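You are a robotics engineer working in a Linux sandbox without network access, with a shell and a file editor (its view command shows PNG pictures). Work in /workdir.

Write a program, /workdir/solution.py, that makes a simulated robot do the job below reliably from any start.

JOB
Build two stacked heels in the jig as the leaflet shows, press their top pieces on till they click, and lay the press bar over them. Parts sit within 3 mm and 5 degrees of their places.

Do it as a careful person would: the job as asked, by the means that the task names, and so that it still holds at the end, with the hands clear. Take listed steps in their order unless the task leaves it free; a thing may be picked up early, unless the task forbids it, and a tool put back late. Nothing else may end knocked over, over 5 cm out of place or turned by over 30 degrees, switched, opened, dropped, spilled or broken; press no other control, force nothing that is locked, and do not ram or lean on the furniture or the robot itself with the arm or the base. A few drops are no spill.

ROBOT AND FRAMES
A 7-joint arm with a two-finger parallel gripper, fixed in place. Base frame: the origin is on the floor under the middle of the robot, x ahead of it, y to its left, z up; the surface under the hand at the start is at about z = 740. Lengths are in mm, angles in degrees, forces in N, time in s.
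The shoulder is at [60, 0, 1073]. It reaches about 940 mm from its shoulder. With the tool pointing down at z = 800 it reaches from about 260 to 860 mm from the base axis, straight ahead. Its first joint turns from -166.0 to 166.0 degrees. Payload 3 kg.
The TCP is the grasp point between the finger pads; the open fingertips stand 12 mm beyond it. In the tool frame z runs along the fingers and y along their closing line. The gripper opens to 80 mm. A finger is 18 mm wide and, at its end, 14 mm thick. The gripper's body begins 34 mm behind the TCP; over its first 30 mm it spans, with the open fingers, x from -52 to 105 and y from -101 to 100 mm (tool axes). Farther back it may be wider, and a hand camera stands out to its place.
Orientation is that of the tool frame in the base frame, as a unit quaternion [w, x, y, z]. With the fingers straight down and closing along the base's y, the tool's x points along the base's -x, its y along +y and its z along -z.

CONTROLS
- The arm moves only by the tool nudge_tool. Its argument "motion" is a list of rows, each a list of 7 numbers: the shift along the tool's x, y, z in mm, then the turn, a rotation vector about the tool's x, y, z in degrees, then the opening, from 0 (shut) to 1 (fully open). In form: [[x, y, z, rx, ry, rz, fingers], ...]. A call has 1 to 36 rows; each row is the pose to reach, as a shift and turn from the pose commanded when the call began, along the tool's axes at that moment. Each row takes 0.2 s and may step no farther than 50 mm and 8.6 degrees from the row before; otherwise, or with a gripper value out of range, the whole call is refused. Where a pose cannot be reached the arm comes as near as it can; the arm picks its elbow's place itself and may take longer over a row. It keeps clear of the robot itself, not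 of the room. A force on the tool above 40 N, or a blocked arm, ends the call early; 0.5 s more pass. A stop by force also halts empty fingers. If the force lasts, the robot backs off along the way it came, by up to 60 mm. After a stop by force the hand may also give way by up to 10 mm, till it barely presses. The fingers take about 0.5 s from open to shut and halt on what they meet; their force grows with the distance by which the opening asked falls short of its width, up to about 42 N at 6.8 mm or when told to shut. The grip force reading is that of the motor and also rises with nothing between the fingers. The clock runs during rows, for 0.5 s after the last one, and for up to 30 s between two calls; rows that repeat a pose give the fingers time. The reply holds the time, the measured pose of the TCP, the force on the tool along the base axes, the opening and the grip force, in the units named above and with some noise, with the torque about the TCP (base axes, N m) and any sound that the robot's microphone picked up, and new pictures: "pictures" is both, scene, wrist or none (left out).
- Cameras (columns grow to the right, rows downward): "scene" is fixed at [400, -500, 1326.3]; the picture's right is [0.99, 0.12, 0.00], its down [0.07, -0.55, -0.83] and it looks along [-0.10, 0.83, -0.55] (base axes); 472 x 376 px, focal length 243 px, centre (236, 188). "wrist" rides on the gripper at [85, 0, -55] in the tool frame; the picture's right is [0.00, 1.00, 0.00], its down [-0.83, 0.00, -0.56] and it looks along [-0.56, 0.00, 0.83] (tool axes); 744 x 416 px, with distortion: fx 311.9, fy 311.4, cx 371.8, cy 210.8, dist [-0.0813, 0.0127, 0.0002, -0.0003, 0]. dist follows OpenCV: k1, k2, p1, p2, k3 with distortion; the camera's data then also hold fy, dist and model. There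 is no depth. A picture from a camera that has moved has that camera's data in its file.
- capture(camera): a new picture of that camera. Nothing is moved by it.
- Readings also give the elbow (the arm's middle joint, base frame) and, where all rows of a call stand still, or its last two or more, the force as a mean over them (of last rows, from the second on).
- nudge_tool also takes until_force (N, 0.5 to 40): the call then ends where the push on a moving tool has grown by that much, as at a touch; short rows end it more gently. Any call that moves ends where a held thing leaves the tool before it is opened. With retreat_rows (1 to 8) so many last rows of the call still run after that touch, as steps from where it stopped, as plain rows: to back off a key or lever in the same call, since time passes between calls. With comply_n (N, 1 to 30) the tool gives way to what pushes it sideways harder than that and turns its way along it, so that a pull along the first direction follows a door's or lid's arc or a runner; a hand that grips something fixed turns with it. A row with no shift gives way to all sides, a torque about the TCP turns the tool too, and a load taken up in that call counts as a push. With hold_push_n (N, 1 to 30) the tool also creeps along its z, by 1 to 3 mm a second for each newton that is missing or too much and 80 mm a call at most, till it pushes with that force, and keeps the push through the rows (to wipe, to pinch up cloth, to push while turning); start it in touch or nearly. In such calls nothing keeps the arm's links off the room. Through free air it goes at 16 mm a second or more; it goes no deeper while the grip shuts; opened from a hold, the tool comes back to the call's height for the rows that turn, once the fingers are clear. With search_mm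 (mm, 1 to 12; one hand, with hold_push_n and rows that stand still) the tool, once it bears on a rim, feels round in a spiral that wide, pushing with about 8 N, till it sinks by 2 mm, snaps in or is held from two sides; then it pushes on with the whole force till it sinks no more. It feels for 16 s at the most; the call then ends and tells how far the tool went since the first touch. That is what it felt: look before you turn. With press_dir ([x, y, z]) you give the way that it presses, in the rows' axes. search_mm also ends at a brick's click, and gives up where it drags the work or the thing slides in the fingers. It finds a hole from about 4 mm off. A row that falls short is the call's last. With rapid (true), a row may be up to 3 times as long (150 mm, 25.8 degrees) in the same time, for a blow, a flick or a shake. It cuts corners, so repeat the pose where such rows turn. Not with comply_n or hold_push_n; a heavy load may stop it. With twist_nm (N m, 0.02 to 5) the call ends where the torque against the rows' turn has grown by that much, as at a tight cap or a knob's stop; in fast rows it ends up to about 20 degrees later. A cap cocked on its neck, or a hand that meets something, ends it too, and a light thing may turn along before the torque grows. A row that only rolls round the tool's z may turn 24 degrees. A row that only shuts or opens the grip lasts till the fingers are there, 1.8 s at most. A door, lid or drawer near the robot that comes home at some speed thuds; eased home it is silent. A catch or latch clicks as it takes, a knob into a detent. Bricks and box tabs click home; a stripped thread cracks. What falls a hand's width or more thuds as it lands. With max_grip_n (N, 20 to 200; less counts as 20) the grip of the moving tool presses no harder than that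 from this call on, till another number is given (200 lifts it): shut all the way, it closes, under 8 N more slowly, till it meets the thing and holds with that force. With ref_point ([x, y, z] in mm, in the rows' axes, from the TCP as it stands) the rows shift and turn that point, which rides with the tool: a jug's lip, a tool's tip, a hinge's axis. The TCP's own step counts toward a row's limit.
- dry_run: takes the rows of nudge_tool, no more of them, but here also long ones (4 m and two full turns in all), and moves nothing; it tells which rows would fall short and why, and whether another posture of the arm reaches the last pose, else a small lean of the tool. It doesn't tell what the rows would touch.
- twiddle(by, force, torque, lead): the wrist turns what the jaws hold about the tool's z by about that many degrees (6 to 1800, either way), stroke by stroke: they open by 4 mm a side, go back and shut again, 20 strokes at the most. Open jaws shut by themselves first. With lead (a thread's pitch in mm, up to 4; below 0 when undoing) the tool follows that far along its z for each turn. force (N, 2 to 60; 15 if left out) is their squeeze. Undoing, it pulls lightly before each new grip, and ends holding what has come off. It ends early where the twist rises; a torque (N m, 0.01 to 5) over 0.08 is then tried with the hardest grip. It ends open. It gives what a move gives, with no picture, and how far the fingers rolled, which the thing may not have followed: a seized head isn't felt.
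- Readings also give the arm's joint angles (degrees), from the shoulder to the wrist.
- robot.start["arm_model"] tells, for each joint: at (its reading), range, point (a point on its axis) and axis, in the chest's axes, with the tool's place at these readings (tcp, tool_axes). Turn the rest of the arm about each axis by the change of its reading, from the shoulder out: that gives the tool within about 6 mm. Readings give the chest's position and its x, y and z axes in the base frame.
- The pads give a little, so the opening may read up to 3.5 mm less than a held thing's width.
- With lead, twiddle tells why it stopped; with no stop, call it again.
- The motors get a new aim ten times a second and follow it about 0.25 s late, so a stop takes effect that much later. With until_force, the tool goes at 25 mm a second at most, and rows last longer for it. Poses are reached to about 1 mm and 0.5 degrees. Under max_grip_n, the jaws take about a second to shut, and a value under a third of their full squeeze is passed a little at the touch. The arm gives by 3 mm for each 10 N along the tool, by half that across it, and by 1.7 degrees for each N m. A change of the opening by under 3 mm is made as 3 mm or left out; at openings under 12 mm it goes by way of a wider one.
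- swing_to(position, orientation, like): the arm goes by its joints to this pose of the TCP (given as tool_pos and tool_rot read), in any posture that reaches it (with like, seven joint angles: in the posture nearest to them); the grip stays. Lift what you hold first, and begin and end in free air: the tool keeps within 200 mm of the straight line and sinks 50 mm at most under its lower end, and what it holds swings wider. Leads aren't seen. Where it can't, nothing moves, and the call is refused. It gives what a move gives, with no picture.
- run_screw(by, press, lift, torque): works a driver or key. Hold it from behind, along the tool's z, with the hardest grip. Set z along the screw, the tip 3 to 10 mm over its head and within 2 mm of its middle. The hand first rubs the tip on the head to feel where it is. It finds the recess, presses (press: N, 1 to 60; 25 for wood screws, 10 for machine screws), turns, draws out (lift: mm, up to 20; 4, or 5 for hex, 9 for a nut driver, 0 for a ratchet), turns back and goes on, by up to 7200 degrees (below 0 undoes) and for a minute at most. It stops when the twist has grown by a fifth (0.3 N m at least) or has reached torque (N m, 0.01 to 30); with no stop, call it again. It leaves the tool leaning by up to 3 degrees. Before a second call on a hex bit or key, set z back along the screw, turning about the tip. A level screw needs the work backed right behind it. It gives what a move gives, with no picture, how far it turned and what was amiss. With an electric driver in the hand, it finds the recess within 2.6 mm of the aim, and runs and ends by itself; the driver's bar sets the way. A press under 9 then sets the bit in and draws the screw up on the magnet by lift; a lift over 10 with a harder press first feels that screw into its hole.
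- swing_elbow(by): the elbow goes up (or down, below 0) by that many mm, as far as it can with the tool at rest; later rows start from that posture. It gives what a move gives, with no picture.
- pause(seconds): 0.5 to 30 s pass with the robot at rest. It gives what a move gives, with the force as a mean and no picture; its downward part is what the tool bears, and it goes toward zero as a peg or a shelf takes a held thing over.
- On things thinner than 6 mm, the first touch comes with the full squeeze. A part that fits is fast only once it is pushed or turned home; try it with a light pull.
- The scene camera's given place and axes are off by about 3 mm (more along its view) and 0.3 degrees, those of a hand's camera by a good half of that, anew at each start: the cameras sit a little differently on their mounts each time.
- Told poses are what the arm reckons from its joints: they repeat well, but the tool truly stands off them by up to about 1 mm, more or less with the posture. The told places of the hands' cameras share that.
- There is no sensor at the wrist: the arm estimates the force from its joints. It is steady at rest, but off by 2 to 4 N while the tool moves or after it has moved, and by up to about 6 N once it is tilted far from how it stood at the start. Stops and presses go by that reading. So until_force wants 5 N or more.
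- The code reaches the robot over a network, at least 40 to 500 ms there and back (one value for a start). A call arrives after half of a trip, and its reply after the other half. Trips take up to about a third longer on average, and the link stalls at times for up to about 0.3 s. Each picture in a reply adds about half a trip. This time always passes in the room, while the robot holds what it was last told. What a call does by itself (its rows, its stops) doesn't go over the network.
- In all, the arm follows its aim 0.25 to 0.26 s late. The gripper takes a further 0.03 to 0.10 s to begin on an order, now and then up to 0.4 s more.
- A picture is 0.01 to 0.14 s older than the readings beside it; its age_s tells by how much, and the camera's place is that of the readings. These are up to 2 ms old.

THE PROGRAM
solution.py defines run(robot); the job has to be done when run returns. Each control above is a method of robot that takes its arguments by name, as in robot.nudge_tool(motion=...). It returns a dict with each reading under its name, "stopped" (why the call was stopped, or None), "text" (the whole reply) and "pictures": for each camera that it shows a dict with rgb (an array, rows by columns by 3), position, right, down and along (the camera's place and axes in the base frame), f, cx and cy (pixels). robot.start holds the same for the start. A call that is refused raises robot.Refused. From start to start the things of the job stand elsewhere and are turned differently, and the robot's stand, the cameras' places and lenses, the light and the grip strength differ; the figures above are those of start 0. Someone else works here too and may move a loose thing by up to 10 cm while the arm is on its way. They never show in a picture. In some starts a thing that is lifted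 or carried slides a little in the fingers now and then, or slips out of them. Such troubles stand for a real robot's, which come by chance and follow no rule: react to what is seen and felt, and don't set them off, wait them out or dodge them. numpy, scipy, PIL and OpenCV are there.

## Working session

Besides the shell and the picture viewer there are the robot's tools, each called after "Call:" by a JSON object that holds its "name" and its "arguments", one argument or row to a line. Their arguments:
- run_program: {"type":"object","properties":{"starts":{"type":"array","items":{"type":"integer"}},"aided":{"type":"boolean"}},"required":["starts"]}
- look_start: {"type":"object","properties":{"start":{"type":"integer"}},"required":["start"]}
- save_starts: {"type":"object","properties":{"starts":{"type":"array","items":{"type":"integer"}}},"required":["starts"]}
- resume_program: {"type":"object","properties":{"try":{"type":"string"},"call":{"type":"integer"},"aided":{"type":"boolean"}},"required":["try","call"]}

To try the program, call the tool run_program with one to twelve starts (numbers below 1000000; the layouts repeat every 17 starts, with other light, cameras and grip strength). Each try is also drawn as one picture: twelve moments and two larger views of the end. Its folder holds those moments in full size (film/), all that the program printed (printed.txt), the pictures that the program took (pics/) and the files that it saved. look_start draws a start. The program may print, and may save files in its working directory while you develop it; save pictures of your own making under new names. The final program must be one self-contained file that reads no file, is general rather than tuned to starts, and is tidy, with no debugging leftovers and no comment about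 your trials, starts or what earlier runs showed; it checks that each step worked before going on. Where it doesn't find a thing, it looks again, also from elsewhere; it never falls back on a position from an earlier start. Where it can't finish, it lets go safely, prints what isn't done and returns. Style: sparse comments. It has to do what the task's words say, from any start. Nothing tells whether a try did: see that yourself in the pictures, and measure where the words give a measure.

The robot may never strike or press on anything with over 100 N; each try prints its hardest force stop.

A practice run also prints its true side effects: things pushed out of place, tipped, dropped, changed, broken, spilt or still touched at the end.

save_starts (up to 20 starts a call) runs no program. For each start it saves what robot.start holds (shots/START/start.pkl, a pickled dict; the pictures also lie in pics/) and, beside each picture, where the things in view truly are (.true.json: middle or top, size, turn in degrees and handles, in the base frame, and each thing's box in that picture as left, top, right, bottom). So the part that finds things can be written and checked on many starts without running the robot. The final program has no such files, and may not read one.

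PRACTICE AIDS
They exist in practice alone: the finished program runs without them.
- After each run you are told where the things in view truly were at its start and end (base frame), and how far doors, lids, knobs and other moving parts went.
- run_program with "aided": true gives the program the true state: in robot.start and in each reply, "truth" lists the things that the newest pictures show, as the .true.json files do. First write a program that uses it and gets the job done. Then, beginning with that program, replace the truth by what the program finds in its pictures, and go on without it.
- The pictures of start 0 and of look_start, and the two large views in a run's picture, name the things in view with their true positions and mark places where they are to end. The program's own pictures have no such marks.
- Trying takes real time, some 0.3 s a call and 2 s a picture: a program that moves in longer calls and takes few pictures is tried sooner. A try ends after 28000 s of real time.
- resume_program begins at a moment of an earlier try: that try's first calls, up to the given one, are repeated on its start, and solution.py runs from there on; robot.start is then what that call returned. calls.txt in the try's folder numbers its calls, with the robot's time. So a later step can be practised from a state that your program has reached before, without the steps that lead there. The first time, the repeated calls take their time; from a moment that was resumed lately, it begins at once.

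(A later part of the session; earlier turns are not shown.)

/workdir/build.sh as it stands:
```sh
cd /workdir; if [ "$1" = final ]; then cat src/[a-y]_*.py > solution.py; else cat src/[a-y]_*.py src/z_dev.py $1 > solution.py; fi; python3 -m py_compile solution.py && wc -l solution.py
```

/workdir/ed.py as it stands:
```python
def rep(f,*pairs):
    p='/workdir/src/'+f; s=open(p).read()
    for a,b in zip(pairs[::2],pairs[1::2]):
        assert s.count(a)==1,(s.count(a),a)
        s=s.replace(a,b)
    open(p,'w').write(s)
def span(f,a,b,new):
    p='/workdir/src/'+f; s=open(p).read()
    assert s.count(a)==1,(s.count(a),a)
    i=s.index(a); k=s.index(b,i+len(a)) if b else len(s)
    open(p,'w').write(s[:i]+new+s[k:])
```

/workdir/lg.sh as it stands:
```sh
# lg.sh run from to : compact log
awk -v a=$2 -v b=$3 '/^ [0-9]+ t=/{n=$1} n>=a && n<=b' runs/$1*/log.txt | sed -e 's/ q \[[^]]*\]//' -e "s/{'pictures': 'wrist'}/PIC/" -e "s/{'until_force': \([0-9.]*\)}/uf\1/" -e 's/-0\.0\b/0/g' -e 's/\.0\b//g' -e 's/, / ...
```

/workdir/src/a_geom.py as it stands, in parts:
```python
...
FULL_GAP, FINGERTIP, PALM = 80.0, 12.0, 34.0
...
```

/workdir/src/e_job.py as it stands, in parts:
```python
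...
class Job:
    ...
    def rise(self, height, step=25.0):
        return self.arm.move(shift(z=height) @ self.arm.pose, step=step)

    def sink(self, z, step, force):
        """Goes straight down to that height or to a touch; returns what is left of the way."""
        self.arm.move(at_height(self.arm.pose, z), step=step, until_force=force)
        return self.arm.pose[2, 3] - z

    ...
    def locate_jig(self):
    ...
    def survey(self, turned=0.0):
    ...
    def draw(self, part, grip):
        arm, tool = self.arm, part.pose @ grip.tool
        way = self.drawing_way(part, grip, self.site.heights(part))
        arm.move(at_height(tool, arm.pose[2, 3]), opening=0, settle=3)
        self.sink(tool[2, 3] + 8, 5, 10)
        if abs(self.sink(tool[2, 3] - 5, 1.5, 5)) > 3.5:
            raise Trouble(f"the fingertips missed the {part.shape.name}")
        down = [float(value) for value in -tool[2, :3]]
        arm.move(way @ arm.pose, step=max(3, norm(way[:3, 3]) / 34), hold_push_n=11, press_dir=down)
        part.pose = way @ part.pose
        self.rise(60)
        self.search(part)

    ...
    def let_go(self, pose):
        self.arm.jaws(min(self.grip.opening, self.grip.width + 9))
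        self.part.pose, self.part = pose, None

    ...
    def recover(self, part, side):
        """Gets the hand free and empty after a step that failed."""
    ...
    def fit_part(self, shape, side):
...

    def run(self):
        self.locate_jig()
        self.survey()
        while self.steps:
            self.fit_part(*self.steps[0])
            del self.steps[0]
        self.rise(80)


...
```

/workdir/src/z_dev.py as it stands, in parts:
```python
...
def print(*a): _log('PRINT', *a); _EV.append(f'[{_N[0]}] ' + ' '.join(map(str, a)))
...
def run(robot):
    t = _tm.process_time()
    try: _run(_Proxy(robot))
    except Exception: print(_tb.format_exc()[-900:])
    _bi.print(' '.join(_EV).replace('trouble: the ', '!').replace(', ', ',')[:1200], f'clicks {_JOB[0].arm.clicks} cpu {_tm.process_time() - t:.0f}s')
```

Call:
{"name": "run_program", "arguments": {
  "starts": [0,5,8,11,12,13,15,16],
  "aided": true
}}

```text
start 0: the program ran to its end; ended at 1042 s after 503 calls; force stops 0; side effects: none; picture: runs/018_start0/film.png
truly, at the start (base frame, mm): heel seat middle [352.0, 509.0, 773.0], turned -132.0 degrees; heel lift middle [134.0, 492.0, 744.0], turned -42.0 degrees; heel lift middle [403.0, 721.0, 744.0], turned -55.0 degrees; heel lift middle [407.0, 576.0, 744.0], turned 34.0 degrees; heel lift middle [155.0, 633.0, 744.0], turned -61.0 degrees; heel lift middle [258.0, 558.0, 744.0], turned -90.0 degrees; heel seat middle [705.0, 274.0, 773.0], turned 99.0 degrees; heel lift middle [421.0, 366.0, 744.0], turned -64.0 degrees; heel lift middle [855.0, 70.0, 744.0], turned 0.0 degrees; heel lift middle [850.0, 319.0, 744.0], turned 22.0 degrees; heel lift middle [817.0, 201.0, 744.0], turned 118.0 degrees; heel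 lift middle [627.0, 87.0, 744.0], turned -19.0 degrees; press bar middle [613.0, 481.0, 748.0], turned -44.0 degrees; top piece middle [226.0, 446.0, 745.0], turned -127.0 degrees; top piece middle [549.0, 258.0, 745.0], turned -175.0 degrees
truly, at the end (base frame, mm): heel seat middle [522.0, 463.0, 785.0], turned -45.0 degrees; heel lift middle [521.0, 462.0, 770.0], turned -45.0 degrees; heel lift middle [520.0, 460.0, 779.0], turned -45.0 degrees; heel lift middle [518.0, 459.0, 788.0], turned -45.0 degrees; heel lift middle [518.0, 458.0, 797.0], turned -45.0 degrees; heel seat middle [605.0, 381.0, 785.0], turned -45.0 degrees; heel lift middle [604.0, 379.0, 770.0], turned -46.0 degrees; heel lift middle [603.0, 378.0, 779.0], turned -45.0 degrees; heel lift middle [601.0, 377.0, 788.0], turned -45.0 degrees; heel lift middle [600.0, 376.0, 797.0], turned -45.0 degrees; press bar middle [613.0, 481.0, 748.0], turned -44.0 degrees; top piece middle [515.0, 456.0, 817.0], turned -45.0 degrees; top piece middle [598.0, 374.0, 817.0], turned -45.0 degrees; leaflet middle [810.0, 635.0, 873.0], turned -55.0 degrees
[100] slide brow [3,0,0,0,1,-1] [162] slide tan  [5,0,-3,0,1,-1] [177] SLIP red lift [-215.    9.   35.] [178] !red lift slipped out of the fingers [368] DRAW [371] !fingertips missed the press bar [380] DRAW [383] !fingertips missed the press bar [392] DRAW [395] !fingertips missed the press bar [404] DRAW [407] !fingertips missed the press bar [416] DRAW [419] !fingertips missed the press bar [428] DRAW [431] !fingertips missed the press bar [440] DRAW [443] !fingertips missed the press bar [452] DRAW [455] !fingertips missed the press bar [464] DRAW [467] !fingertips missed the press bar [476] DRAW [479] !fingertips missed the press bar [488] DRAW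 [491] !fingertips missed the press bar [500] DRAW [503] !fingertips missed the press bar [503] the fingertips missed the press bar clicks 2 cpu 42s

start 5: the program ran to its end; ended at 1040 s after 504 calls; force stops 0; side effects: heel bar is still touched; picture: runs/018_start5/film.png
truly, at the start (base frame, mm): heel seat middle [348.0, 623.0, 773.0], turned -126.0 degrees; heel lift middle [370.0, 780.0, 744.0], turned 127.0 degrees; heel lift middle [167.0, 457.0, 744.0], turned -115.0 degrees; heel lift middle [665.0, 478.0, 744.0], turned -167.0 degrees; heel lift middle [43.0, 641.0, 744.0], turned -119.0 degrees; heel lift middle [250.0, 316.0, 744.0], turned 75.0 degrees; heel seat middle [355.0, 350.0, 773.0], turned -136.0 degrees; heel lift middle [862.0, 13.0, 744.0], turned -57.0 degrees; heel lift middle [788.0, 202.0, 744.0], turned -15.0 degrees; heel lift middle [499.0, 101.0, 744.0], turned 106.0 degrees; heel lift middle [431.0, 191.0, 744.0], turned -76.0 degrees; heel lift middle [870.0, 173.0, 744.0], turned 49.0 degrees; press bar middle [563.0, 470.0, 748.0], turned -45.0 degrees; top piece middle [523.0, 650.0, 745.0], turned -129.0 degrees; top piece middle [768.0, 407.0, 745.0], turned 139.0 degrees
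truly, at the end (base frame, mm): heel seat middle [488.0, 428.0, 785.0], turned -45.0 degrees; heel lift middle [487.0, 428.0, 770.0], turned -45.0 degrees; heel lift middle [485.0, 427.0, 779.0], turned -45.0 degrees; heel lift middle [484.0, 425.0, 788.0], turned -45.0 degrees; heel lift middle [483.0, 424.0, 797.0], turned -45.0 degrees; heel lift middle [482.0, 422.0, 806.0], turned -45.0 degrees; heel seat middle [570.0, 346.0, 785.0], turned -44.0 degrees; heel lift middle [569.0, 345.0, 770.0], turned -45.0 degrees; heel lift middle [568.0, 344.0, 779.0], turned -45.0 degrees; heel lift middle [566.0, 343.0, 788.0], turned -44.0 degrees; heel lift middle [565.0, 341.0, 797.0], turned -44.0 degrees; press bar middle [564.0, 470.0, 748.0], turned -45.0 degrees; leaflet middle [831.0, 570.0, 873.0], turned -37.0 degrees
[63] slide heel [0,0,-1,1,2,0] [342] slide top  [-1,-1,-2,-1,2,-5] [367] DRAW [370] !fingertips missed the press bar [380] DRAW [383] !fingertips missed the press bar [393] DRAW [396] !fingertips missed the press bar [405] DRAW [408] !fingertips missed the press bar [417] DRAW [420] !fingertips missed the press bar [429] DRAW [432] !fingertips missed the press bar [441] DRAW [444] !fingertips missed the press bar [453] DRAW [456] !fingertips missed the press bar [465] DRAW [468] !fingertips missed the press bar [477] DRAW [480] !fingertips missed the press bar [489] DRAW [492] !fingertips missed the press bar [501] DRAW [504] !fingertips missed the press bar [504] the fingertips missed the press bar clicks 2 cpu 44s

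start 8: the program ran to its end; ended at 1180 s after 541 calls; force stops 0; side effects: heel bar is still touched; picture: runs/018_start8/film.png
truly, at the start (base frame, mm): heel seat middle [523.0, 384.0, 773.0], turned -107.0 degrees; heel lift middle [644.0, 152.0, 744.0], turned -179.0 degrees; heel lift middle [489.0, 243.0, 744.0], turned -85.0 degrees; heel lift middle [423.0, 90.0, 744.0], turned -148.0 degrees; heel lift middle [700.0, 270.0, 744.0], turned -96.0 degrees; heel lift middle [784.0, -62.0, 744.0], turned -72.0 degrees; heel seat middle [760.0, -323.0, 773.0], turned -137.0 degrees; heel lift middle [586.0, -328.0, 744.0], turned 102.0 degrees; heel lift middle [418.0, -585.0, 744.0], turned -95.0 degrees; heel lift middle [652.0, -469.0, 744.0], turned -164.0 degrees; heel lift middle [509.0, -561.0, 744.0], turned -154.0 degrees; heel lift middle [768.0, -510.0, 744.0], turned -23.0 degrees; press bar middle [684.0, -170.0, 748.0], turned -90.0 degrees; top piece middle [611.0, 62.0, 745.0], turned -81.0 degrees; top piece middle [574.0, -473.0, 745.0], turned -168.0 degrees
truly, at the end (base frame, mm): heel seat middle [598.0, -92.0, 785.0], turned -91.0 degrees; heel lift middle [597.0, -91.0, 770.0], turned -90.0 degrees; heel lift middle [595.0, -91.0, 779.0], turned -90.0 degrees; heel lift middle [593.0, -91.0, 788.0], turned -90.0 degrees; heel seat middle [596.0, -208.0, 785.0], turned -90.0 degrees; heel lift middle [595.0, -209.0, 770.0], turned -90.0 degrees; heel lift middle [592.0, -209.0, 779.0], turned -90.0 degrees; heel lift middle [591.0, -208.0, 788.0], turned -89.0 degrees; heel lift middle [589.0, -208.0, 797.0], turned -90.0 degrees; press bar middle [685.0, -170.0, 748.0], turned -90.0 degrees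; top piece middle [587.0, -92.0, 817.0], turned -90.0 degrees; top piece middle [586.0, -208.0, 817.0], turned -90.0 degrees; leaflet middle [943.0, -141.0, 873.0], turned -95.0 degrees
[95] SLIP brown lift [178.   1.  34.] [96] !brown lift slipped out of the fingers [254] SLIP cream lift [ 109. -121.   90.] [254] !arm was stopped on its way [326] SLIP green lift [308.  23.  40.] [326] !arm was stopped on its way [406] DRAW [409] !fingertips missed the press bar [418] DRAW [421] !fingertips missed the press bar [430] DRAW [433] !fingertips missed the press bar [442] DRAW [445] !fingertips missed the press bar [454] DRAW [457] !fingertips missed the press bar [466] DRAW [469] !fingertips missed the press bar [478] DRAW [481] !fingertips missed the press bar [490] DRAW [493] !fingertips missed the press bar [502] DRAW [505] !fingertips missed the press bar [514] DRAW [517] !fingertips missed the press bar [526] DRAW [529] !fingertips missed the press bar [538] DRAW [541] !fingertips missed the press bar [541] the fingertips missed the press bar clicks 2 cpu 52s

start 11: the program ran to its end; ended at 833 s after 358 calls; force stops 0; side effects: none; picture: runs/018_start11/film.png
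truly, at the start (base frame, mm): heel seat middle [349.0, 713.0, 773.0], turned 79.0 degrees; heel lift middle [116.0, 557.0, 744.0], turned 123.0 degrees; heel lift middle [481.0, 666.0, 744.0], turned 137.0 degrees; heel lift middle [230.0, 497.0, 744.0], turned 1.0 degrees; heel lift middle [245.0, 741.0, 744.0], turned 16.0 degrees; heel lift middle [298.0, 431.0, 744.0], turned 175.0 degrees; heel seat middle [421.0, 198.0, 773.0], turned 46.0 degrees; heel lift middle [622.0, 352.0, 744.0], turned -31.0 degrees; heel lift middle [560.0, 277.0, 744.0], turned 1.0 degrees; heel lift middle [811.0, 239.0, 744.0], turned 51.0 degrees; heel lift middle [839.0, 390.0, 744.0], turned 35.0 degrees; heel lift middle [641.0, 34.0, 744.0], turned 141.0 degrees; press bar middle [621.0, 465.0, 748.0], turned 132.0 degrees; top piece middle [199.0, 645.0, 745.0], turned 81.0 degrees; top piece middle [697.0, 295.0, 745.0], turned 14.0 degrees
truly, at the end (base frame, mm): heel seat middle [417.0, 499.0, 785.0], turned -45.0 degrees; heel lift middle [415.0, 498.0, 770.0], turned -46.0 degrees; heel lift middle [414.0, 497.0, 779.0], turned -45.0 degrees; heel lift middle [412.0, 495.0, 788.0], turned -45.0 degrees; heel lift middle [411.0, 494.0, 797.0], turned -45.0 degrees; heel lift middle [410.0, 493.0, 806.0], turned -45.0 degrees; heel seat middle [499.0, 417.0, 785.0], turned -45.0 degrees; heel lift middle [498.0, 416.0, 770.0], turned -46.0 degrees; heel lift middle [497.0, 415.0, 779.0], turned -46.0 degrees; heel lift middle [496.0, 413.0, 788.0], turned -45.0 degrees; heel lift middle [495.0, 412.0, 797.0], turned -45.0 degrees; heel lift middle [493.0, 411.0, 806.0], turned -45.0 degrees; press bar middle [448.0, 449.0, 830.0], turned 135.0 degrees; top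 piece middle [409.0, 492.0, 817.0], turned -45.0 degrees; top piece middle [491.0, 410.0, 817.0], turned -46.0 degrees; leaflet middle [648.0, 761.0, 873.0], turned -49.0 degrees
 clicks 2 cpu 24s

start 12: the program ran to its end; ended at 1012 s after 454 calls; force stops 0; side effects: none; picture: runs/018_start12/film.png
truly, at the start (base frame, mm): heel seat middle [143.0, 599.0, 773.0], turned -179.0 degrees; heel lift middle [183.0, 482.0, 744.0], turned -123.0 degrees; heel lift middle [235.0, 802.0, 744.0], turned 159.0 degrees; heel lift middle [307.0, 714.0, 744.0], turned 178.0 degrees; heel lift middle [444.0, 551.0, 744.0], turned 137.0 degrees; heel lift middle [345.0, 423.0, 744.0], turned -172.0 degrees; heel seat middle [796.0, -44.0, 773.0], turned 175.0 degrees; heel lift middle [493.0, 255.0, 744.0], turned 16.0 degrees; heel lift middle [673.0, 199.0, 744.0], turned -76.0 degrees; heel lift middle [873.0, 199.0, 744.0], turned 21.0 degrees; heel lift middle [801.0, 131.0, 744.0], turned 160.0 degrees; heel lift middle [818.0, 258.0, 744.0], turned 34.0 degrees; press bar middle [693.0, 489.0, 748.0], turned -26.0 degrees; top piece middle [367.0, 786.0, 745.0], turned 177.0 degrees; top piece middle [734.0, 267.0, 745.0], turned 152.0 degrees
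truly, at the end (base frame, mm): heel seat middle [523.0, 464.0, 785.0], turned -44.0 degrees; heel lift middle [522.0, 463.0, 770.0], turned -44.0 degrees; heel lift middle [521.0, 462.0, 779.0], turned -44.0 degrees; heel lift middle [520.0, 460.0, 788.0], turned -45.0 degrees; heel lift middle [518.0, 458.0, 797.0], turned -44.0 degrees; heel lift middle [516.0, 457.0, 806.0], turned -44.0 degrees; heel seat middle [605.0, 381.0, 785.0], turned -45.0 degrees; heel lift middle [604.0, 380.0, 770.0], turned -46.0 degrees; heel lift middle [603.0, 379.0, 779.0], turned -45.0 degrees; heel lift middle [601.0, 378.0, 788.0], turned -45.0 degrees; heel lift middle [600.0, 377.0, 797.0], turned -45.0 degrees; heel lift middle [599.0, 376.0, 806.0], turned -45.0 degrees; press bar middle [555.0, 415.0, 830.0], turned -45.0 degrees; top piece middle [516.0, 456.0, 817.0], turned -44.0 degrees; top piece middle [598.0, 374.0, 817.0], turned -46.0 degrees; leaflet middle [842.0, 609.0, 873.0], turned -41.0 degrees
[82] SLIP brown lift [-135. -198.   35.] [82] !arm was stopped on its way [153] SLIP tan lift [-203. -114.   36.] [153] !arm was stopped on its way [241] SLIP red lift [  98. -175.   35.] [241] !arm was stopped on its way [331] SLIP green lift [-58.   3.  84.] [331] blocked gree [333] !green lift slipped out of the fingers [342] stray [-58,0,61,-1,1] clicks 2 cpu 32s

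start 13: the program ran to its end; ended at 878 s after 437 calls; force stops 0; side effects: none; picture: runs/018_start13/film.png
truly, at the start (base frame, mm): heel seat middle [170.0, 705.0, 773.0], turned 50.0 degrees; heel lift middle [257.0, 533.0, 744.0], turned 131.0 degrees; heel lift middle [140.0, 583.0, 744.0], turned -48.0 degrees; heel lift middle [403.0, 664.0, 744.0], turned 30.0 degrees; heel lift middle [205.0, 815.0, 744.0], turned 176.0 degrees; heel lift middle [356.0, 605.0, 744.0], turned -15.0 degrees; heel seat middle [548.0, 235.0, 773.0], turned 176.0 degrees; heel lift middle [699.0, 220.0, 744.0], turned -23.0 degrees; heel lift middle [738.0, 113.0, 744.0], turned -175.0 degrees; heel lift middle [778.0, 305.0, 744.0], turned 86.0 degrees; heel lift middle [621.0, 7.0, 744.0], turned 143.0 degrees; heel lift middle [299.0, 383.0, 744.0], turned -34.0 degrees; press bar middle [625.0, 491.0, 748.0], turned -60.0 degrees; top piece middle [433.0, 742.0, 745.0], turned 77.0 degrees; top piece middle [864.0, 175.0, 745.0], turned 10.0 degrees
truly, at the end (base frame, mm): heel seat middle [417.0, 499.0, 785.0], turned -45.0 degrees; heel lift middle [416.0, 498.0, 770.0], turned -45.0 degrees; heel lift middle [415.0, 497.0, 779.0], turned -45.0 degrees; heel lift middle [414.0, 495.0, 788.0], turned -45.0 degrees; heel lift middle [412.0, 494.0, 797.0], turned -45.0 degrees; heel lift middle [411.0, 493.0, 806.0], turned -45.0 degrees; heel seat middle [499.0, 417.0, 785.0], turned -45.0 degrees; heel lift middle [498.0, 415.0, 770.0], turned -45.0 degrees; heel lift middle [496.0, 414.0, 779.0], turned -44.0 degrees; heel lift middle [495.0, 413.0, 788.0], turned -45.0 degrees; heel lift middle [494.0, 412.0, 797.0], turned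 -45.0 degrees; heel lift middle [492.0, 411.0, 806.0], turned -45.0 degrees; press bar middle [449.0, 449.0, 830.0], turned -45.0 degrees; top piece middle [410.0, 492.0, 817.0], turned -45.0 degrees; top piece middle [492.0, 410.0, 817.0], turned -45.0 degrees; leaflet middle [747.0, 630.0, 873.0], turned -41.0 degrees
[166] !jaws missed the tan lift [346] slide top  [1,-1,-2,-1,-1,2] [360] slide top  [-1,-1,-1,0,1,0] clicks 2 cpu 29s

start 15: the program ran to its end; ended at 1151 s after 537 calls; force stops 0; side effects: heel bar is still touched; picture: runs/018_start15/film.png
truly, at the start (base frame, mm): heel seat middle [458.0, 349.0, 773.0], turned 22.0 degrees; heel lift middle [622.0, 410.0, 744.0], turned -166.0 degrees; heel lift middle [701.0, 11.0, 744.0], turned -177.0 degrees; heel lift middle [506.0, 204.0, 744.0], turned -126.0 degrees; heel lift middle [629.0, 147.0, 744.0], turned 123.0 degrees; heel lift middle [812.0, 94.0, 744.0], turned -5.0 degrees; heel seat middle [537.0, -379.0, 773.0], turned -77.0 degrees; heel lift middle [560.0, -277.0, 744.0], turned 14.0 degrees; heel lift middle [443.0, -651.0, 744.0], turned -150.0 degrees; heel lift middle [660.0, -567.0, 744.0], turned 21.0 degrees; heel lift middle [739.0, -438.0, 744.0], turned 29.0 degrees; heel lift middle [392.0, -497.0, 744.0], turned 29.0 degrees; press bar middle [746.0, -222.0, 748.0], turned 97.0 degrees; top piece middle [622.0, 263.0, 745.0], turned 88.0 degrees; top piece middle [424.0, -281.0, 745.0], turned -154.0 degrees
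truly, at the end (base frame, mm): heel seat middle [597.0, -42.0, 785.0], turned -91.0 degrees; heel lift middle [596.0, -42.0, 770.0], turned -90.0 degrees; press bar middle [748.0, -222.0, 748.0], turned 97.0 degrees; top piece middle [587.0, -42.0, 817.0], turned -90.0 degrees; top piece middle [586.0, -158.0, 817.0], turned -91.0 degrees; leaflet middle [918.0, -173.0, 873.0], turned -85.0 degrees
[401] DRAW [404] !fingertips missed the press bar [414] DRAW [417] !fingertips missed the press bar [426] DRAW [429] !fingertips missed the press bar [438] DRAW [441] !fingertips missed the press bar [450] DRAW [453] !fingertips missed the press bar [462] DRAW [465] !fingertips missed the press bar [474] DRAW [477] !fingertips missed the press bar [486] DRAW [489] !fingertips missed the press bar [498] DRAW [501] !fingertips missed the press bar [510] DRAW [513] !fingertips missed the press bar [522] DRAW [525] !fingertips missed the press bar [534] DRAW [537] !fingertips missed the press bar [537] the fingertips missed the press bar clicks 2 cpu 51s

start 16: the program ran to its end; ended at 889 s after 433 calls; force stops 0; side effects: none; picture: runs/018_start16/film.png
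truly, at the start (base frame, mm): heel seat middle [600.0, 626.0, 773.0], turned 57.0 degrees; heel lift middle [692.0, 321.0, 744.0], turned 109.0 degrees; heel lift middle [775.0, 415.0, 744.0], turned 95.0 degrees; heel lift middle [407.0, 521.0, 744.0], turned -74.0 degrees; heel lift middle [392.0, 225.0, 744.0], turned 128.0 degrees; heel lift middle [477.0, 158.0, 744.0], turned -82.0 degrees; heel seat middle [590.0, -27.0, 773.0], turned -33.0 degrees; heel lift middle [754.0, -112.0, 744.0], turned -169.0 degrees; heel lift middle [370.0, -22.0, 744.0], turned -83.0 degrees; heel lift middle [866.0, -231.0, 744.0], turned -49.0 degrees; heel lift middle [588.0, -168.0, 744.0], turned 105.0 degrees; heel lift middle [457.0, -284.0, 744.0], turned 70.0 degrees; press bar middle [724.0, 103.0, 748.0], turned -69.0 degrees; top piece middle [567.0, 333.0, 745.0], turned -77.0 degrees; top piece middle [647.0, -289.0, 745.0], turned -28.0 degrees
truly, at the end (base frame, mm): heel seat middle [598.0, 208.0, 785.0], turned -90.0 degrees; heel lift middle [597.0, 208.0, 770.0], turned -90.0 degrees; heel lift middle [595.0, 208.0, 779.0], turned -90.0 degrees; heel lift middle [593.0, 209.0, 788.0], turned -91.0 degrees; heel lift middle [591.0, 208.0, 797.0], turned -90.0 degrees; heel lift middle [589.0, 209.0, 806.0], turned -91.0 degrees; heel seat middle [597.0, 92.0, 785.0], turned -90.0 degrees; heel lift middle [595.0, 91.0, 770.0], turned -90.0 degrees; heel lift middle [593.0, 92.0, 779.0], turned -90.0 degrees; heel lift middle [592.0, 92.0, 788.0], turned -90.0 degrees; heel lift middle [590.0, 92.0, 797.0], turned -90.0 degrees; heel lift middle [588.0, 92.0, 806.0], turned -90.0 degrees; press bar middle [585.0, 150.0, 830.0], turned -90.0 degrees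; top piece middle [587.0, 208.0, 817.0], turned -90.0 degrees; top piece middle [586.0, 92.0, 817.0], turned -90.0 degrees; leaflet middle [928.0, 75.0, 873.0], turned -84.0 degrees
[165] SLIP tan lift [-203.  131.   34.] [166] !tan lift slipped out of the fingers clicks 2 cpu 28s
```

```bash
cd /workdir && sh lg.sh 018_start0 366 372; sh lg.sh 018_start5 366 371;  sh lg.sh 018_start15 400 405; sh lg.sh 017_start0 1 4; sh lg.sh 018_start12 326 343 | grep -v "^ fit check"
```

```text
 366 1x[0 0 0 0 0 0 1] PIC -> [608.3 362.7 867.4] F [-1.1 1.1 0.5] g 80 
 truth top piece 38 [58.43 2.63 76.26] yaw 0.1 tilt 0 [812 822]
 fit insert top piece chg [-0.36 0.52 0.85 0.2 0.1 0.04] sup 0.95 seen 1.00
FIT_PART ('press bar' 0)
 367 7x[144.9 85.8 -70.7 -0.1 -0.3 -0.2 0.8] -> [565.6 524.7 939.1] F [0.4 0.4 0.6] g 60 
 368 1x[0 0 0 0 0 0 0.8] PIC -> [565.2 524.6 938.6] F [0 1.1 0.2] g 60 
 fit <genexpr> press bar chg [-0.23 0.63 -0.02 -0. 0.01 0. ] sup 1.00 seen 1.00
 fit <genexpr> press bar chg [ 0. 0. -0.02 -0. 0.01 -0. ] sup 1.00 seen 1.00
APPROACH = ('press bar' ([612.33 480.49 740.69 -44.39 0.03]) ('cost' 152 'w' 0 ([-0. 0. 28.]) 0 'lean' 0)) (4.5s)
PRINT DRAW
DRAW None
 369 5x[-64.6 1.5 0 0.1 0 0 0] -> [612.3 480.7 938.2] F [0.1 0.8 0.5] g 0 
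 370 33x[0.6 -0.2 161.5 0 0 0 0] uf10 -> [612.6 480.8 776.7] F [-0.9 1.6 1.3] g 0 
 371 9x[0 0 13 0 0 0 0] uf5 -> [612.5 481.2 768.5] F [-1 2.4 0.9] g 0 row 9: TOUCH
PRINT trouble: the fingertips missed the press bar
 372 5x[-0.1 0.2 -72.2 0 0 0 0] -> [612.3 481 840.4] F [-0.7 1.1 -1.3] g 0 
 366 swing_elbow {'by': 100} -> [497.3 470.2 939] F [-0.6 -0.3 0.1] g 59.8 out of reach approached as far as the arm can: row 1
 367 1x[0 0 0 0 0 0 0.8] PIC -> [497.3 470.2 939] F [-0.6 -0.3 0.1] g 59.8 
 fit <genexpr> press bar chg [ 0.31 0.04 -0.02 0. 0.01 -0.04] sup 0.97 seen 0.96
 fit <genexpr> press bar chg [ 0. 0.01 -0.02 0. 0.01 0. ] sup 0.96 seen 0.96
APPROACH = ('press bar' ([562.68 469.58 740.75 -45.36 0.01]) ('cost' 152 'w' 0 ([-0. -0. 28.]) 45 'lean' 0)) (4.8s)
PRINT DRAW
DRAW None
 368 5x[-65.4 0 0 0.2 0 -0.2 0] -> [562.8 469.2 938.6] F [-0.7 0.2 0.3] g 0 
 369 33x[0.3 -0.3 161.8 0 0 0 0] uf10 -> [562.8 469 777.4] F [0.6 0.9 0.9] g 0 
 370 10x[0 0 13.6 0 0 0 0] uf5 -> [562.8 468.9 768.4] F [-1.1 0.4 1.8] g 0 row 9: TOUCH
PRINT trouble: the fingertips missed the press bar
 371 5x[-0.1 0.1 -72.4 0 0 0 0] -> [562.9 469.1 840.9] F [-0.4 0.2 0.4] g 0 
 400 6x[-8.7 -32.1 -0.2 0 -0.1 -30.2 0.8] -> [705.7 -170.2 938.7] F [-0.9 0.6 1.1] g 59.5 
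 401 1x[0 0 0 0 0 0 0.8] PIC -> [706 -170 938.7] F [-0.9 0.5 1.1] g 59.5 
 fit <genexpr> press bar chg [ 0.33 -0.45 -0.03 -0. 0.01 -0.03] sup 0.94 seen 1.00
 fit <genexpr> press bar chg [-0. 0.01 -0.03 -0. 0.01 0. ] sup 0.94 seen 1.00
APPROACH = ('press bar' ([ 745.35 -221.82 740.33 -82.74 0.03]) ('cost' 152 'w' 0 ([-0. -0. 28.]) 30 'lean' 0)) (8.2s)
PRINT DRAW
DRAW None
 402 5x[-65.1 -0.4 0.1 0.1 0.1 0.3 0] -> [745.6 -222.2 938.1] F [-1.7 0.4 -0.4] g 0 
 403 33x[0 0.7 161.8 0 0 0 0] uf10 -> [745.7 -222.1 777] F [-0.5 -1.9 -0.3] g 0 
 404 10x[0 0.1 13.7 0 0 0 0] uf5 -> [745.8 -222.2 768] F [-0.8 -1.9 -0.7] g 0 row 10: TOUCH
PRINT trouble: the fingertips missed the press bar
 405 5x[0 -0.3 -72.4 0 0 0 0] -> [745.6 -222.1 839.9] F [-2.8 -0.6 -0.7] g 0 
 1 14x[79.9 86.5 81.1 -0.3 0.3 -89.7 0] -> [612.6 479.4 800.1] F [-0.7 0 -0.2] g 0 
 2 18x[-0.1 -0.1 34.3 0 0 0 0] uf5 -> [612.4 480.1 768.8] F [-0.2 1.2 1.2] g 0 row 18: TOUCH
 3 9x[-25 0.1 0 0 0 0 0] {'hold_push_n': 8} -> [630.6 498.2 768.4] F [-1 -2.2 5.8] g 0 
PRINT F [-1 -2.2 5.8] -0.3566648647662305
 4 2x[-0.1 0 -30 0 0 0 0] -> [630.3 498 793.6] F [0.3 2.7 -1.5] g 0 
 326 2x[0 0 -20 0 0 0 0.4] -> [344.5 421.7 774.9] F [-1.8 -1.7 -0.3] g 41 
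 327 1x[0 0 0 0 0 0 0.4] PIC -> [344.5 421.8 774.8] F [-2.1 -1.4 -0.1] g 41 
 truth heel lift 41 [-154.12 -142.23 24.37] yaw -127 tilt 0 [760 769]
 328 22x[-174.6 10.3 -72.3 0.2 0 -126.6 0.4] -> [516.7 457.1 847.1] F [-3.2 -2.5 0.8] g 41 
 329 1x[0 0 0 0 0 0 0.4] PIC -> [516.4 456.5 846.7] F [-3.2 -2.2 0.4] g 41 
 truth heel lift 41 [-58.04 3.48 95.37] yaw -1 tilt 0 [832 841]
 330 4x[-0.2 0.3 11.3 0.3 0.1 -0.2 0.4] uf8 -> [516.1 456.6 835.1] F [-1.8 -2.1 1] g 41 
 331 11x[0 0 10.7 0 0 0 0.4] uf8 -> [515.7 456.6 824.7] F [-3 -2.5 2.1] g 31.2 row 11: the held thing left the tool
PRINT SLIP green lift [-58. 3. 84.]
PRINT blocked gree
 332 3x[0 0 -12 0 0 0 0.4] -> [515.5 456.2 836.4] F [-1.8 -2.7 0.3] g 31 
 333 1x[0 0 0 0 0 0 0.4] PIC -> [515.7 456.6 836.6] F [-1.8 -2.3 0.7] g 31 
 truth heel lift 41 [-58.04 3.48 65.37] yaw 0 tilt 0 [802 811]
PRINT trouble: the green lift slipped out of the fingers
 334 4x[0 0 0 0 0 0 0.4] -> [515.7 456.6 836.6] F [-1.9 -2.4 0.7] g 31 
 335 4x[0 0 0 0 0 0 0.6] -> [515.7 456.6 836.6] F [-2.1 -2.4 0.7] g 52.1 
 336 2x[0 0 -20 0 0 0 0.6] -> [515.5 456.4 855.9] F [-1.5 -2.3 0.3] g 52.1 
 337 17x[77.1 24.1 -94 -15.4 13.4 96.2 1] -> [553.1 385.7 950.5] F [-2.4 -0.7 0.6] g 80 
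 338 1x[0 0 0 0 0 0 1] PIC -> [553.1 385.7 950.6] F [-2.6 -0.8 0.3] g 80 
 339 5x[71.1 68.3 23.5 2.2 0.1 -6.7 1] -> [452.5 393.2 950.9] F [-1.8 -1.9 0.1] g 80 
 340 1x[0 0 0 0 0 0 1] PIC -> [452.7 393.3 950.7] F [-1.7 -1.7 0.2] g 80 
 341 5x[-70.7 79.4 -22.8 2.2 -0.1 -7.1 1] -> [449.1 501.7 950.4] F [-2.1 -2.2 0.5] g 80 
 342 1x[0 0 0 0 0 0 1] PIC -> [449 501.5 949.8] F [-2.5 -2.1 0.6] g 80 
PRINT stray [-58 0 61 -1 1]
SEARCH = None (14.3s)
FIT_PART ('green lift' 1)
 343 17x[-64.7 -442.3 96.3 -1.7 -26.1 19.2 0.8] -> [818.6 256.6 837.7] F [-1.9 -2.2 0.5] g 60 
```

```bash
cd /workdir && python3 - <<'E'
from ed import *
rep('e_job.py','''        if abs(self.sink(tool[2, 3] - 5, 1.5, 5)) > 3.5:
''','''        if not 2 < self.sink(tool[2, 3] - 5, 1.5, 5) < 8:
''')
span('e_job.py','    def run(self):','', '''    def build(self):
        self.locate_jig()
        self.survey()
        while self.steps:
            self.fit_part(*self.steps[0])
            del self.steps[0]

    def withdraw(self):
        if self.part:
            with contextlib.suppress(Trouble):
                self.recover(self.part, self.steps[0][1])
        if self.part:
            self.sink(self.site.bench + FINGERTIP, 3, 8)
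            self.let_go(self.arm.pose @ self.in_hand)
        self.rise(80)


def run(robot):
    job = Job(robot)
    for stage in (job.build, job.withdraw):
        try:
            stage()
        except Trouble as trouble:
            print(f"Stopped: {trouble}.")
    left = [f"{('', 'right ', 'left ')[side]}{shape.name}" for shape, side in job.steps]
    print("Not fitted: " + ", ".join(left) if left else "Both heels are built and the press bar lies on them.")
''')
rep('z_dev.py',".replace(', ', ',')[:1200]",".replace(', ', ',').replace('Both heels are built and the press bar lies on them.', 'OK').replace('!arm was stopped on its way', '')[:900]")
E
sh build.sh
```

```text
1276 solution.py
```

Call:
{"name": "run_program", "arguments": {
  "starts": [34,39,42,49,36,37],
  "aided": true
}}

```text
start 34: the program ran to its end; ended at 829 s after 401 calls; force stops 0; side effects: none; picture: runs/019_start34/film.png
truly, at the start (base frame, mm): heel seat middle [352.0, 509.0, 773.0], turned -132.0 degrees; heel lift middle [134.0, 492.0, 744.0], turned -42.0 degrees; heel lift middle [403.0, 721.0, 744.0], turned -55.0 degrees; heel lift middle [407.0, 576.0, 744.0], turned 34.0 degrees; heel lift middle [154.0, 633.0, 744.0], turned -61.0 degrees; heel lift middle [258.0, 558.0, 744.0], turned -90.0 degrees; heel seat middle [705.0, 275.0, 773.0], turned 99.0 degrees; heel lift middle [421.0, 366.0, 744.0], turned -64.0 degrees; heel lift middle [855.0, 71.0, 744.0], turned 0.0 degrees; heel lift middle [850.0, 319.0, 744.0], turned 22.0 degrees; heel lift middle [817.0, 201.0, 744.0], turned 118.0 degrees; heel lift middle [627.0, 88.0, 744.0], turned -19.0 degrees; press bar middle [613.0, 481.0, 748.0], turned -44.0 degrees; top piece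 middle [226.0, 446.0, 745.0], turned -127.0 degrees; top piece middle [548.0, 259.0, 745.0], turned -175.0 degrees
truly, at the end (base frame, mm): heel seat middle [523.0, 464.0, 785.0], turned -45.0 degrees; heel lift middle [521.0, 463.0, 770.0], turned -45.0 degrees; heel lift middle [520.0, 462.0, 779.0], turned -45.0 degrees; heel lift middle [519.0, 461.0, 788.0], turned -46.0 degrees; heel lift middle [518.0, 459.0, 797.0], turned -45.0 degrees; heel lift middle [517.0, 458.0, 806.0], turned -45.0 degrees; heel seat middle [605.0, 382.0, 785.0], turned -45.0 degrees; heel lift middle [604.0, 380.0, 770.0], turned -45.0 degrees; heel lift middle [603.0, 379.0, 779.0], turned -45.0 degrees; heel lift middle [601.0, 379.0, 788.0], turned -44.0 degrees; heel lift middle [600.0, 377.0, 797.0], turned -45.0 degrees; heel lift middle [599.0, 376.0, 806.0], turned -44.0 degrees; press bar middle [556.0, 414.0, 830.0], turned -45.0 degrees; top piece middle [515.0, 456.0, 817.0], turned -45.0 degrees; top piece middle [598.0, 374.0, 817.0], turned -45.0 degrees; leaflet middle [810.0, 635.0, 873.0], turned -55.0 degrees
[81] SLIP brown lift [-352. -244.   34.] [82] !brown lift slipped out of the fingers [287] slide crea [4,0,-3,0,2,-1] [371] DRAW [401] OK clicks 2 cpu 25s

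start 39: the program ran to its end; ended at 954 s after 487 calls; force stops 0; side effects: none; picture: runs/019_start39/film.png
truly, at the start (base frame, mm): heel seat middle [348.0, 623.0, 773.0], turned -126.0 degrees; heel lift middle [370.0, 780.0, 744.0], turned 127.0 degrees; heel lift middle [167.0, 457.0, 744.0], turned -115.0 degrees; heel lift middle [665.0, 478.0, 744.0], turned -167.0 degrees; heel lift middle [43.0, 641.0, 744.0], turned -119.0 degrees; heel lift middle [250.0, 316.0, 744.0], turned 75.0 degrees; heel seat middle [355.0, 350.0, 773.0], turned -136.0 degrees; heel lift middle [862.0, 13.0, 744.0], turned -57.0 degrees; heel lift middle [788.0, 202.0, 744.0], turned -15.0 degrees; heel lift middle [499.0, 101.0, 744.0], turned 106.0 degrees; heel lift middle [431.0, 191.0, 744.0], turned -76.0 degrees; heel lift middle [870.0, 173.0, 744.0], turned 49.0 degrees; press bar middle [563.0, 470.0, 748.0], turned -45.0 degrees; top piece middle [523.0, 650.0, 745.0], turned -129.0 degrees; top piece middle [768.0, 407.0, 745.0], turned 139.0 degrees
truly, at the end (base frame, mm): heel seat middle [487.0, 428.0, 785.0], turned -45.0 degrees; heel lift middle [486.0, 427.0, 770.0], turned -45.0 degrees; heel lift middle [484.0, 425.0, 779.0], turned -45.0 degrees; heel lift middle [483.0, 424.0, 788.0], turned -45.0 degrees; heel lift middle [482.0, 423.0, 797.0], turned -45.0 degrees; heel lift middle [481.0, 422.0, 806.0], turned -45.0 degrees; heel seat middle [569.0, 345.0, 785.0], turned -45.0 degrees; heel lift middle [568.0, 344.0, 770.0], turned -45.0 degrees; heel lift middle [566.0, 343.0, 779.0], turned -45.0 degrees; heel lift middle [566.0, 342.0, 788.0], turned -45.0 degrees; heel lift middle [565.0, 340.0, 797.0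], turned -45.0 degrees; heel lift middle [562.0, 339.0, 806.0], turned -43.0 degrees; press bar middle [520.0, 378.0, 830.0], turned -45.0 degrees; top piece middle [480.0, 421.0, 817.0], turned -44.0 degrees; top piece middle [561.0, 338.0, 817.0], turned -46.0 degrees; leaflet middle [831.0, 570.0, 873.0], turned -37.0 degrees
[135] SLIP brown lift [349.  57.  37.] [135]  [248] SLIP cream lift [-399. -114.   34.] [248]  [272] !cream lift does not go down [275] slide crea [1,0,-5,0,0,-2] [296] SLIP cream lift [-121.  -98.   92.] [296]  [415] slide top  [-2,0,-1,0,-3,-1] [456] DRAW [487] OK clicks 2 cpu 34s

start 42: the program ran to its end; ended at 62 s after 30 calls; force stops 0; side effects: none; picture: runs/019_start42/film.png
truly, at the start (base frame, mm): heel seat middle [523.0, 384.0, 773.0], turned -107.0 degrees; heel lift middle [644.0, 152.0, 744.0], turned -179.0 degrees; heel lift middle [489.0, 243.0, 744.0], turned -85.0 degrees; heel lift middle [423.0, 89.0, 744.0], turned -148.0 degrees; heel lift middle [700.0, 270.0, 744.0], turned -96.0 degrees; heel lift middle [784.0, -62.0, 744.0], turned -72.0 degrees; heel seat middle [760.0, -323.0, 773.0], turned -137.0 degrees; heel lift middle [586.0, -328.0, 744.0], turned 102.0 degrees; heel lift middle [418.0, -585.0, 744.0], turned -95.0 degrees; heel lift middle [652.0, -469.0, 744.0], turned -164.0 degrees; heel lift middle [509.0, -562.0, 744.0], turned -154.0 degrees; heel lift middle [768.0, -511.0, 744.0], turned -23.0 degrees; press bar middle [684.0, -170.0, 748.0], turned -90.0 degrees; top piece middle [611.0, 62.0, 745.0], turned -81.0 degrees; top piece middle [574.0, -473.0, 745.0], turned -168.0 degrees
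truly, at the end (base frame, mm): heel seat middle [523.0, 384.0, 773.0], turned -107.0 degrees; heel lift middle [644.0, 152.0, 744.0], turned -179.0 degrees; heel lift middle [489.0, 243.0, 744.0], turned -85.0 degrees; heel lift middle [423.0, 89.0, 744.0], turned -148.0 degrees; heel lift middle [700.0, 270.0, 744.0], turned -96.0 degrees; heel lift middle [784.0, -62.0, 744.0], turned -72.0 degrees; heel seat middle [760.0, -323.0, 773.0], turned -137.0 degrees; heel lift middle [586.0, -328.0, 744.0], turned 102.0 degrees; heel lift middle [418.0, -585.0, 744.0], turned -95.0 degrees; heel lift middle [652.0, -469.0, 744.0], turned -164.0 degrees; heel lift middle [509.0, -562.0, 744.0], turned -154.0 degrees; heel lift middle [768.0, -511.0, 744.0], turned -23.0 degrees; press bar middle [684.0, -170.0, 748.0], turned -90.0 degrees; top piece middle [611.0, 62.0, 745.0], turned -81.0 degrees; top piece middle [574.0, -473.0, 745.0], turned -168.0 degrees; shoe last middle [909.0, 349.0, 789.0], turned -86.0 degrees
[29]  [29] Stopped: the arm was stopped on its way. [30] Not fitted: left heel seat,right heel seat,left brown lift,right brown lift,left tan lift,right tan lift,left red lift,right red lift,left cream lift,right cream lift,left green lift,right green lift,left top piece,right top piece,press bar clicks 0 cpu 1s

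start 49: the program ran to its end; ended at 1001 s after 461 calls; force stops 1, the hardest at 96 N; side effects: none; picture: runs/019_start49/film.png
truly, at the start (base frame, mm): heel seat middle [458.0, 349.0, 773.0], turned 22.0 degrees; heel lift middle [622.0, 410.0, 744.0], turned -166.0 degrees; heel lift middle [701.0, 11.0, 744.0], turned -177.0 degrees; heel lift middle [506.0, 204.0, 744.0], turned -127.0 degrees; heel lift middle [629.0, 147.0, 744.0], turned 123.0 degrees; heel lift middle [812.0, 93.0, 744.0], turned -5.0 degrees; heel seat middle [537.0, -379.0, 773.0], turned -77.0 degrees; heel lift middle [560.0, -277.0, 744.0], turned 14.0 degrees; heel lift middle [659.0, -567.0, 744.0], turned 21.0 degrees; heel lift middle [739.0, -439.0, 744.0], turned 29.0 degrees; press bar middle [746.0, -222.0, 748.0], turned 97.0 degrees; top piece middle [622.0, 263.0, 745.0], turned 88.0 degrees; top piece middle [424.0, -281.0, 745.0], turned -154.0 degrees
truly, at the end (base frame, mm): heel seat middle [598.0, -42.0, 785.0], turned -90.0 degrees; heel lift middle [596.0, -42.0, 770.0], turned -90.0 degrees; heel lift middle [594.0, -42.0, 779.0], turned -90.0 degrees; heel lift middle [592.0, -42.0, 788.0], turned -89.0 degrees; heel lift middle [591.0, -42.0, 797.0], turned -89.0 degrees; heel lift middle [589.0, -42.0, 806.0], turned -90.0 degrees; heel seat middle [597.0, -158.0, 785.0], turned -89.0 degrees; heel lift middle [596.0, -158.0, 770.0], turned -90.0 degrees; heel lift middle [594.0, -158.0, 779.0], turned -90.0 degrees; heel lift middle [592.0, -159.0, 788.0], turned -90.0 degrees; heel lift middle [591.0, -158.0, 797.0], turned -90.0 degrees; heel lift middle [589.0, -158.0, 806.0], turned -90.0 degrees; press bar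 middle [585.0, -101.0, 830.0], turned 90.0 degrees; top piece middle [587.0, -42.0, 817.0], turned -90.0 degrees; top piece middle [587.0, -159.0, 817.0], turned -91.0 degrees; leaflet middle [918.0, -173.0, 873.0], turned -85.0 degrees
[43]  [317] SLIP green lift [-213.  207.  121.] [317]  [337] slide gree [1,0,-3,0,1,0] [428] DRAW [461] OK clicks 2 cpu 32s

start 36: the program ran to its end; ended at 942 s after 464 calls; force stops 0; side effects: none; picture: runs/019_start36/film.png
truly, at the start (base frame, mm): heel seat middle [90.0, 686.0, 773.0], turned 115.0 degrees; heel lift middle [408.0, 332.0, 744.0], turned 18.0 degrees; heel lift middle [352.0, 641.0, 744.0], turned -45.0 degrees; heel lift middle [333.0, 396.0, 744.0], turned 118.0 degrees; heel lift middle [258.0, 685.0, 744.0], turned 150.0 degrees; heel lift middle [501.0, 704.0, 744.0], turned -76.0 degrees; heel seat middle [466.0, 256.0, 773.0], turned -155.0 degrees; heel lift middle [748.0, 343.0, 744.0], turned -76.0 degrees; heel lift middle [553.0, 142.0, 744.0], turned -130.0 degrees; heel lift middle [847.0, 180.0, 744.0], turned -123.0 degrees; heel lift middle [731.0, 61.0, 744.0], turned 106.0 degrees; heel lift middle [696.0, 276.0, 744.0], turned 59.0 degrees; press bar middle [579.0, 493.0, 748.0], turned -31.0 degrees; top piece middle [232.0, 810.0, 745.0], turned 22.0 degrees; top piece middle [648.0, 174.0, 745.0], turned 12.0 degrees
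truly, at the end (base frame, mm): heel seat middle [452.0, 463.0, 785.0], turned -44.0 degrees; heel lift middle [450.0, 462.0, 770.0], turned -44.0 degrees; heel lift middle [450.0, 461.0, 779.0], turned -44.0 degrees; heel lift middle [449.0, 459.0, 788.0], turned -44.0 degrees; heel lift middle [447.0, 458.0, 797.0], turned -45.0 degrees; heel lift middle [445.0, 456.0, 806.0], turned -44.0 degrees; heel seat middle [534.0, 381.0, 785.0], turned -45.0 degrees; heel lift middle [532.0, 379.0, 770.0], turned -45.0 degrees; heel lift middle [531.0, 378.0, 779.0], turned -45.0 degrees; heel lift middle [530.0, 377.0, 788.0], turned -45.0 degrees; heel lift middle [529.0, 376.0, 797.0], turned -45.0 degrees; heel lift middle [527.0, 374.0, 806.0], turned -47.0 degrees; press bar middle [485.0, 413.0, 830.0], turned -45.0 degrees; top piece middle [444.0, 456.0, 817.0], turned -45.0 degrees; top piece middle [526.0, 373.0, 817.0], turned -45.0 degrees; leaflet middle [798.0, 580.0, 873.0], turned -46.0 degrees
[264] SLIP red lift [  95. -134.   92.] [264]  [464] OK clicks 2 cpu 29s

start 37: the program ran to its end; ended at 1157 s after 513 calls; force stops 0; side effects: none; picture: runs/019_start37/film.png
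truly, at the start (base frame, mm): heel seat middle [672.0, 516.0, 773.0], turned -68.0 degrees; heel lift middle [571.0, 434.0, 744.0], turned -104.0 degrees; heel lift middle [364.0, 445.0, 744.0], turned 63.0 degrees; heel lift middle [777.0, 82.0, 744.0], turned 94.0 degrees; heel lift middle [490.0, 207.0, 744.0], turned 81.0 degrees; heel lift middle [583.0, 234.0, 744.0], turned -79.0 degrees; heel seat middle [468.0, -89.0, 773.0], turned 96.0 degrees; heel lift middle [587.0, -134.0, 744.0], turned -147.0 degrees; heel lift middle [683.0, -523.0, 744.0], turned 25.0 degrees; heel lift middle [343.0, -176.0, 744.0], turned 30.0 degrees; heel lift middle [731.0, -383.0, 744.0], turned 48.0 degrees; heel lift middle [618.0, -308.0, 744.0], turned -108.0 degrees; press bar middle [677.0, -22.0, 748.0], turned -90.0 degrees; top piece middle [767.0, 373.0, 745.0], turned -180.0 degrees; top piece middle [367.0, -260.0, 745.0], turned -102.0 degrees
truly, at the end (base frame, mm): heel seat middle [598.0, 108.0, 785.0], turned -91.0 degrees; heel lift middle [596.0, 108.0, 770.0], turned -91.0 degrees; heel lift middle [595.0, 108.0, 779.0], turned -91.0 degrees; heel lift middle [592.0, 108.0, 788.0], turned -91.0 degrees; heel lift middle [590.0, 108.0, 797.0], turned -91.0 degrees; heel lift middle [589.0, 108.0, 806.0], turned -90.0 degrees; heel seat middle [598.0, -8.0, 785.0], turned -90.0 degrees; heel lift middle [596.0, -9.0, 770.0], turned -90.0 degrees; heel lift middle [594.0, -9.0, 779.0], turned -90.0 degrees; heel lift middle [592.0, -9.0, 788.0], turned -90.0 degrees; heel lift middle [590.0, -9.0, 797.0], turned -90.0 degrees; heel lift middle [588.0, -9.0, 806.0], turned -90.0 degrees; press bar middle [585.0, 49.0, 830.0], turned -90.0 degrees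; top piece middle [587.0, 108.0, 817.0], turned -90.0 degrees; top piece middle [587.0, -8.0, 817.0], turned -90.0 degrees; leaflet middle [935.0, 62.0, 873.0], turned -88.0 degrees
[73] SLIP heel seat [ 141. -118.   93.] [73]  [107] SLIP brown lift [-383.  -15.   33.] [108] !brown lift slipped out of the fingers [230] !jaws missed the red lift [246] SLIP red lift [ 61. 165.  34.] [246]  [296] SLIP red lift [ 170. -147.   33.] [296]  [368] slide crea [3,1,-3,0,1,-1] [482] DRAW [513] OK clicks 2 cpu 39s
```

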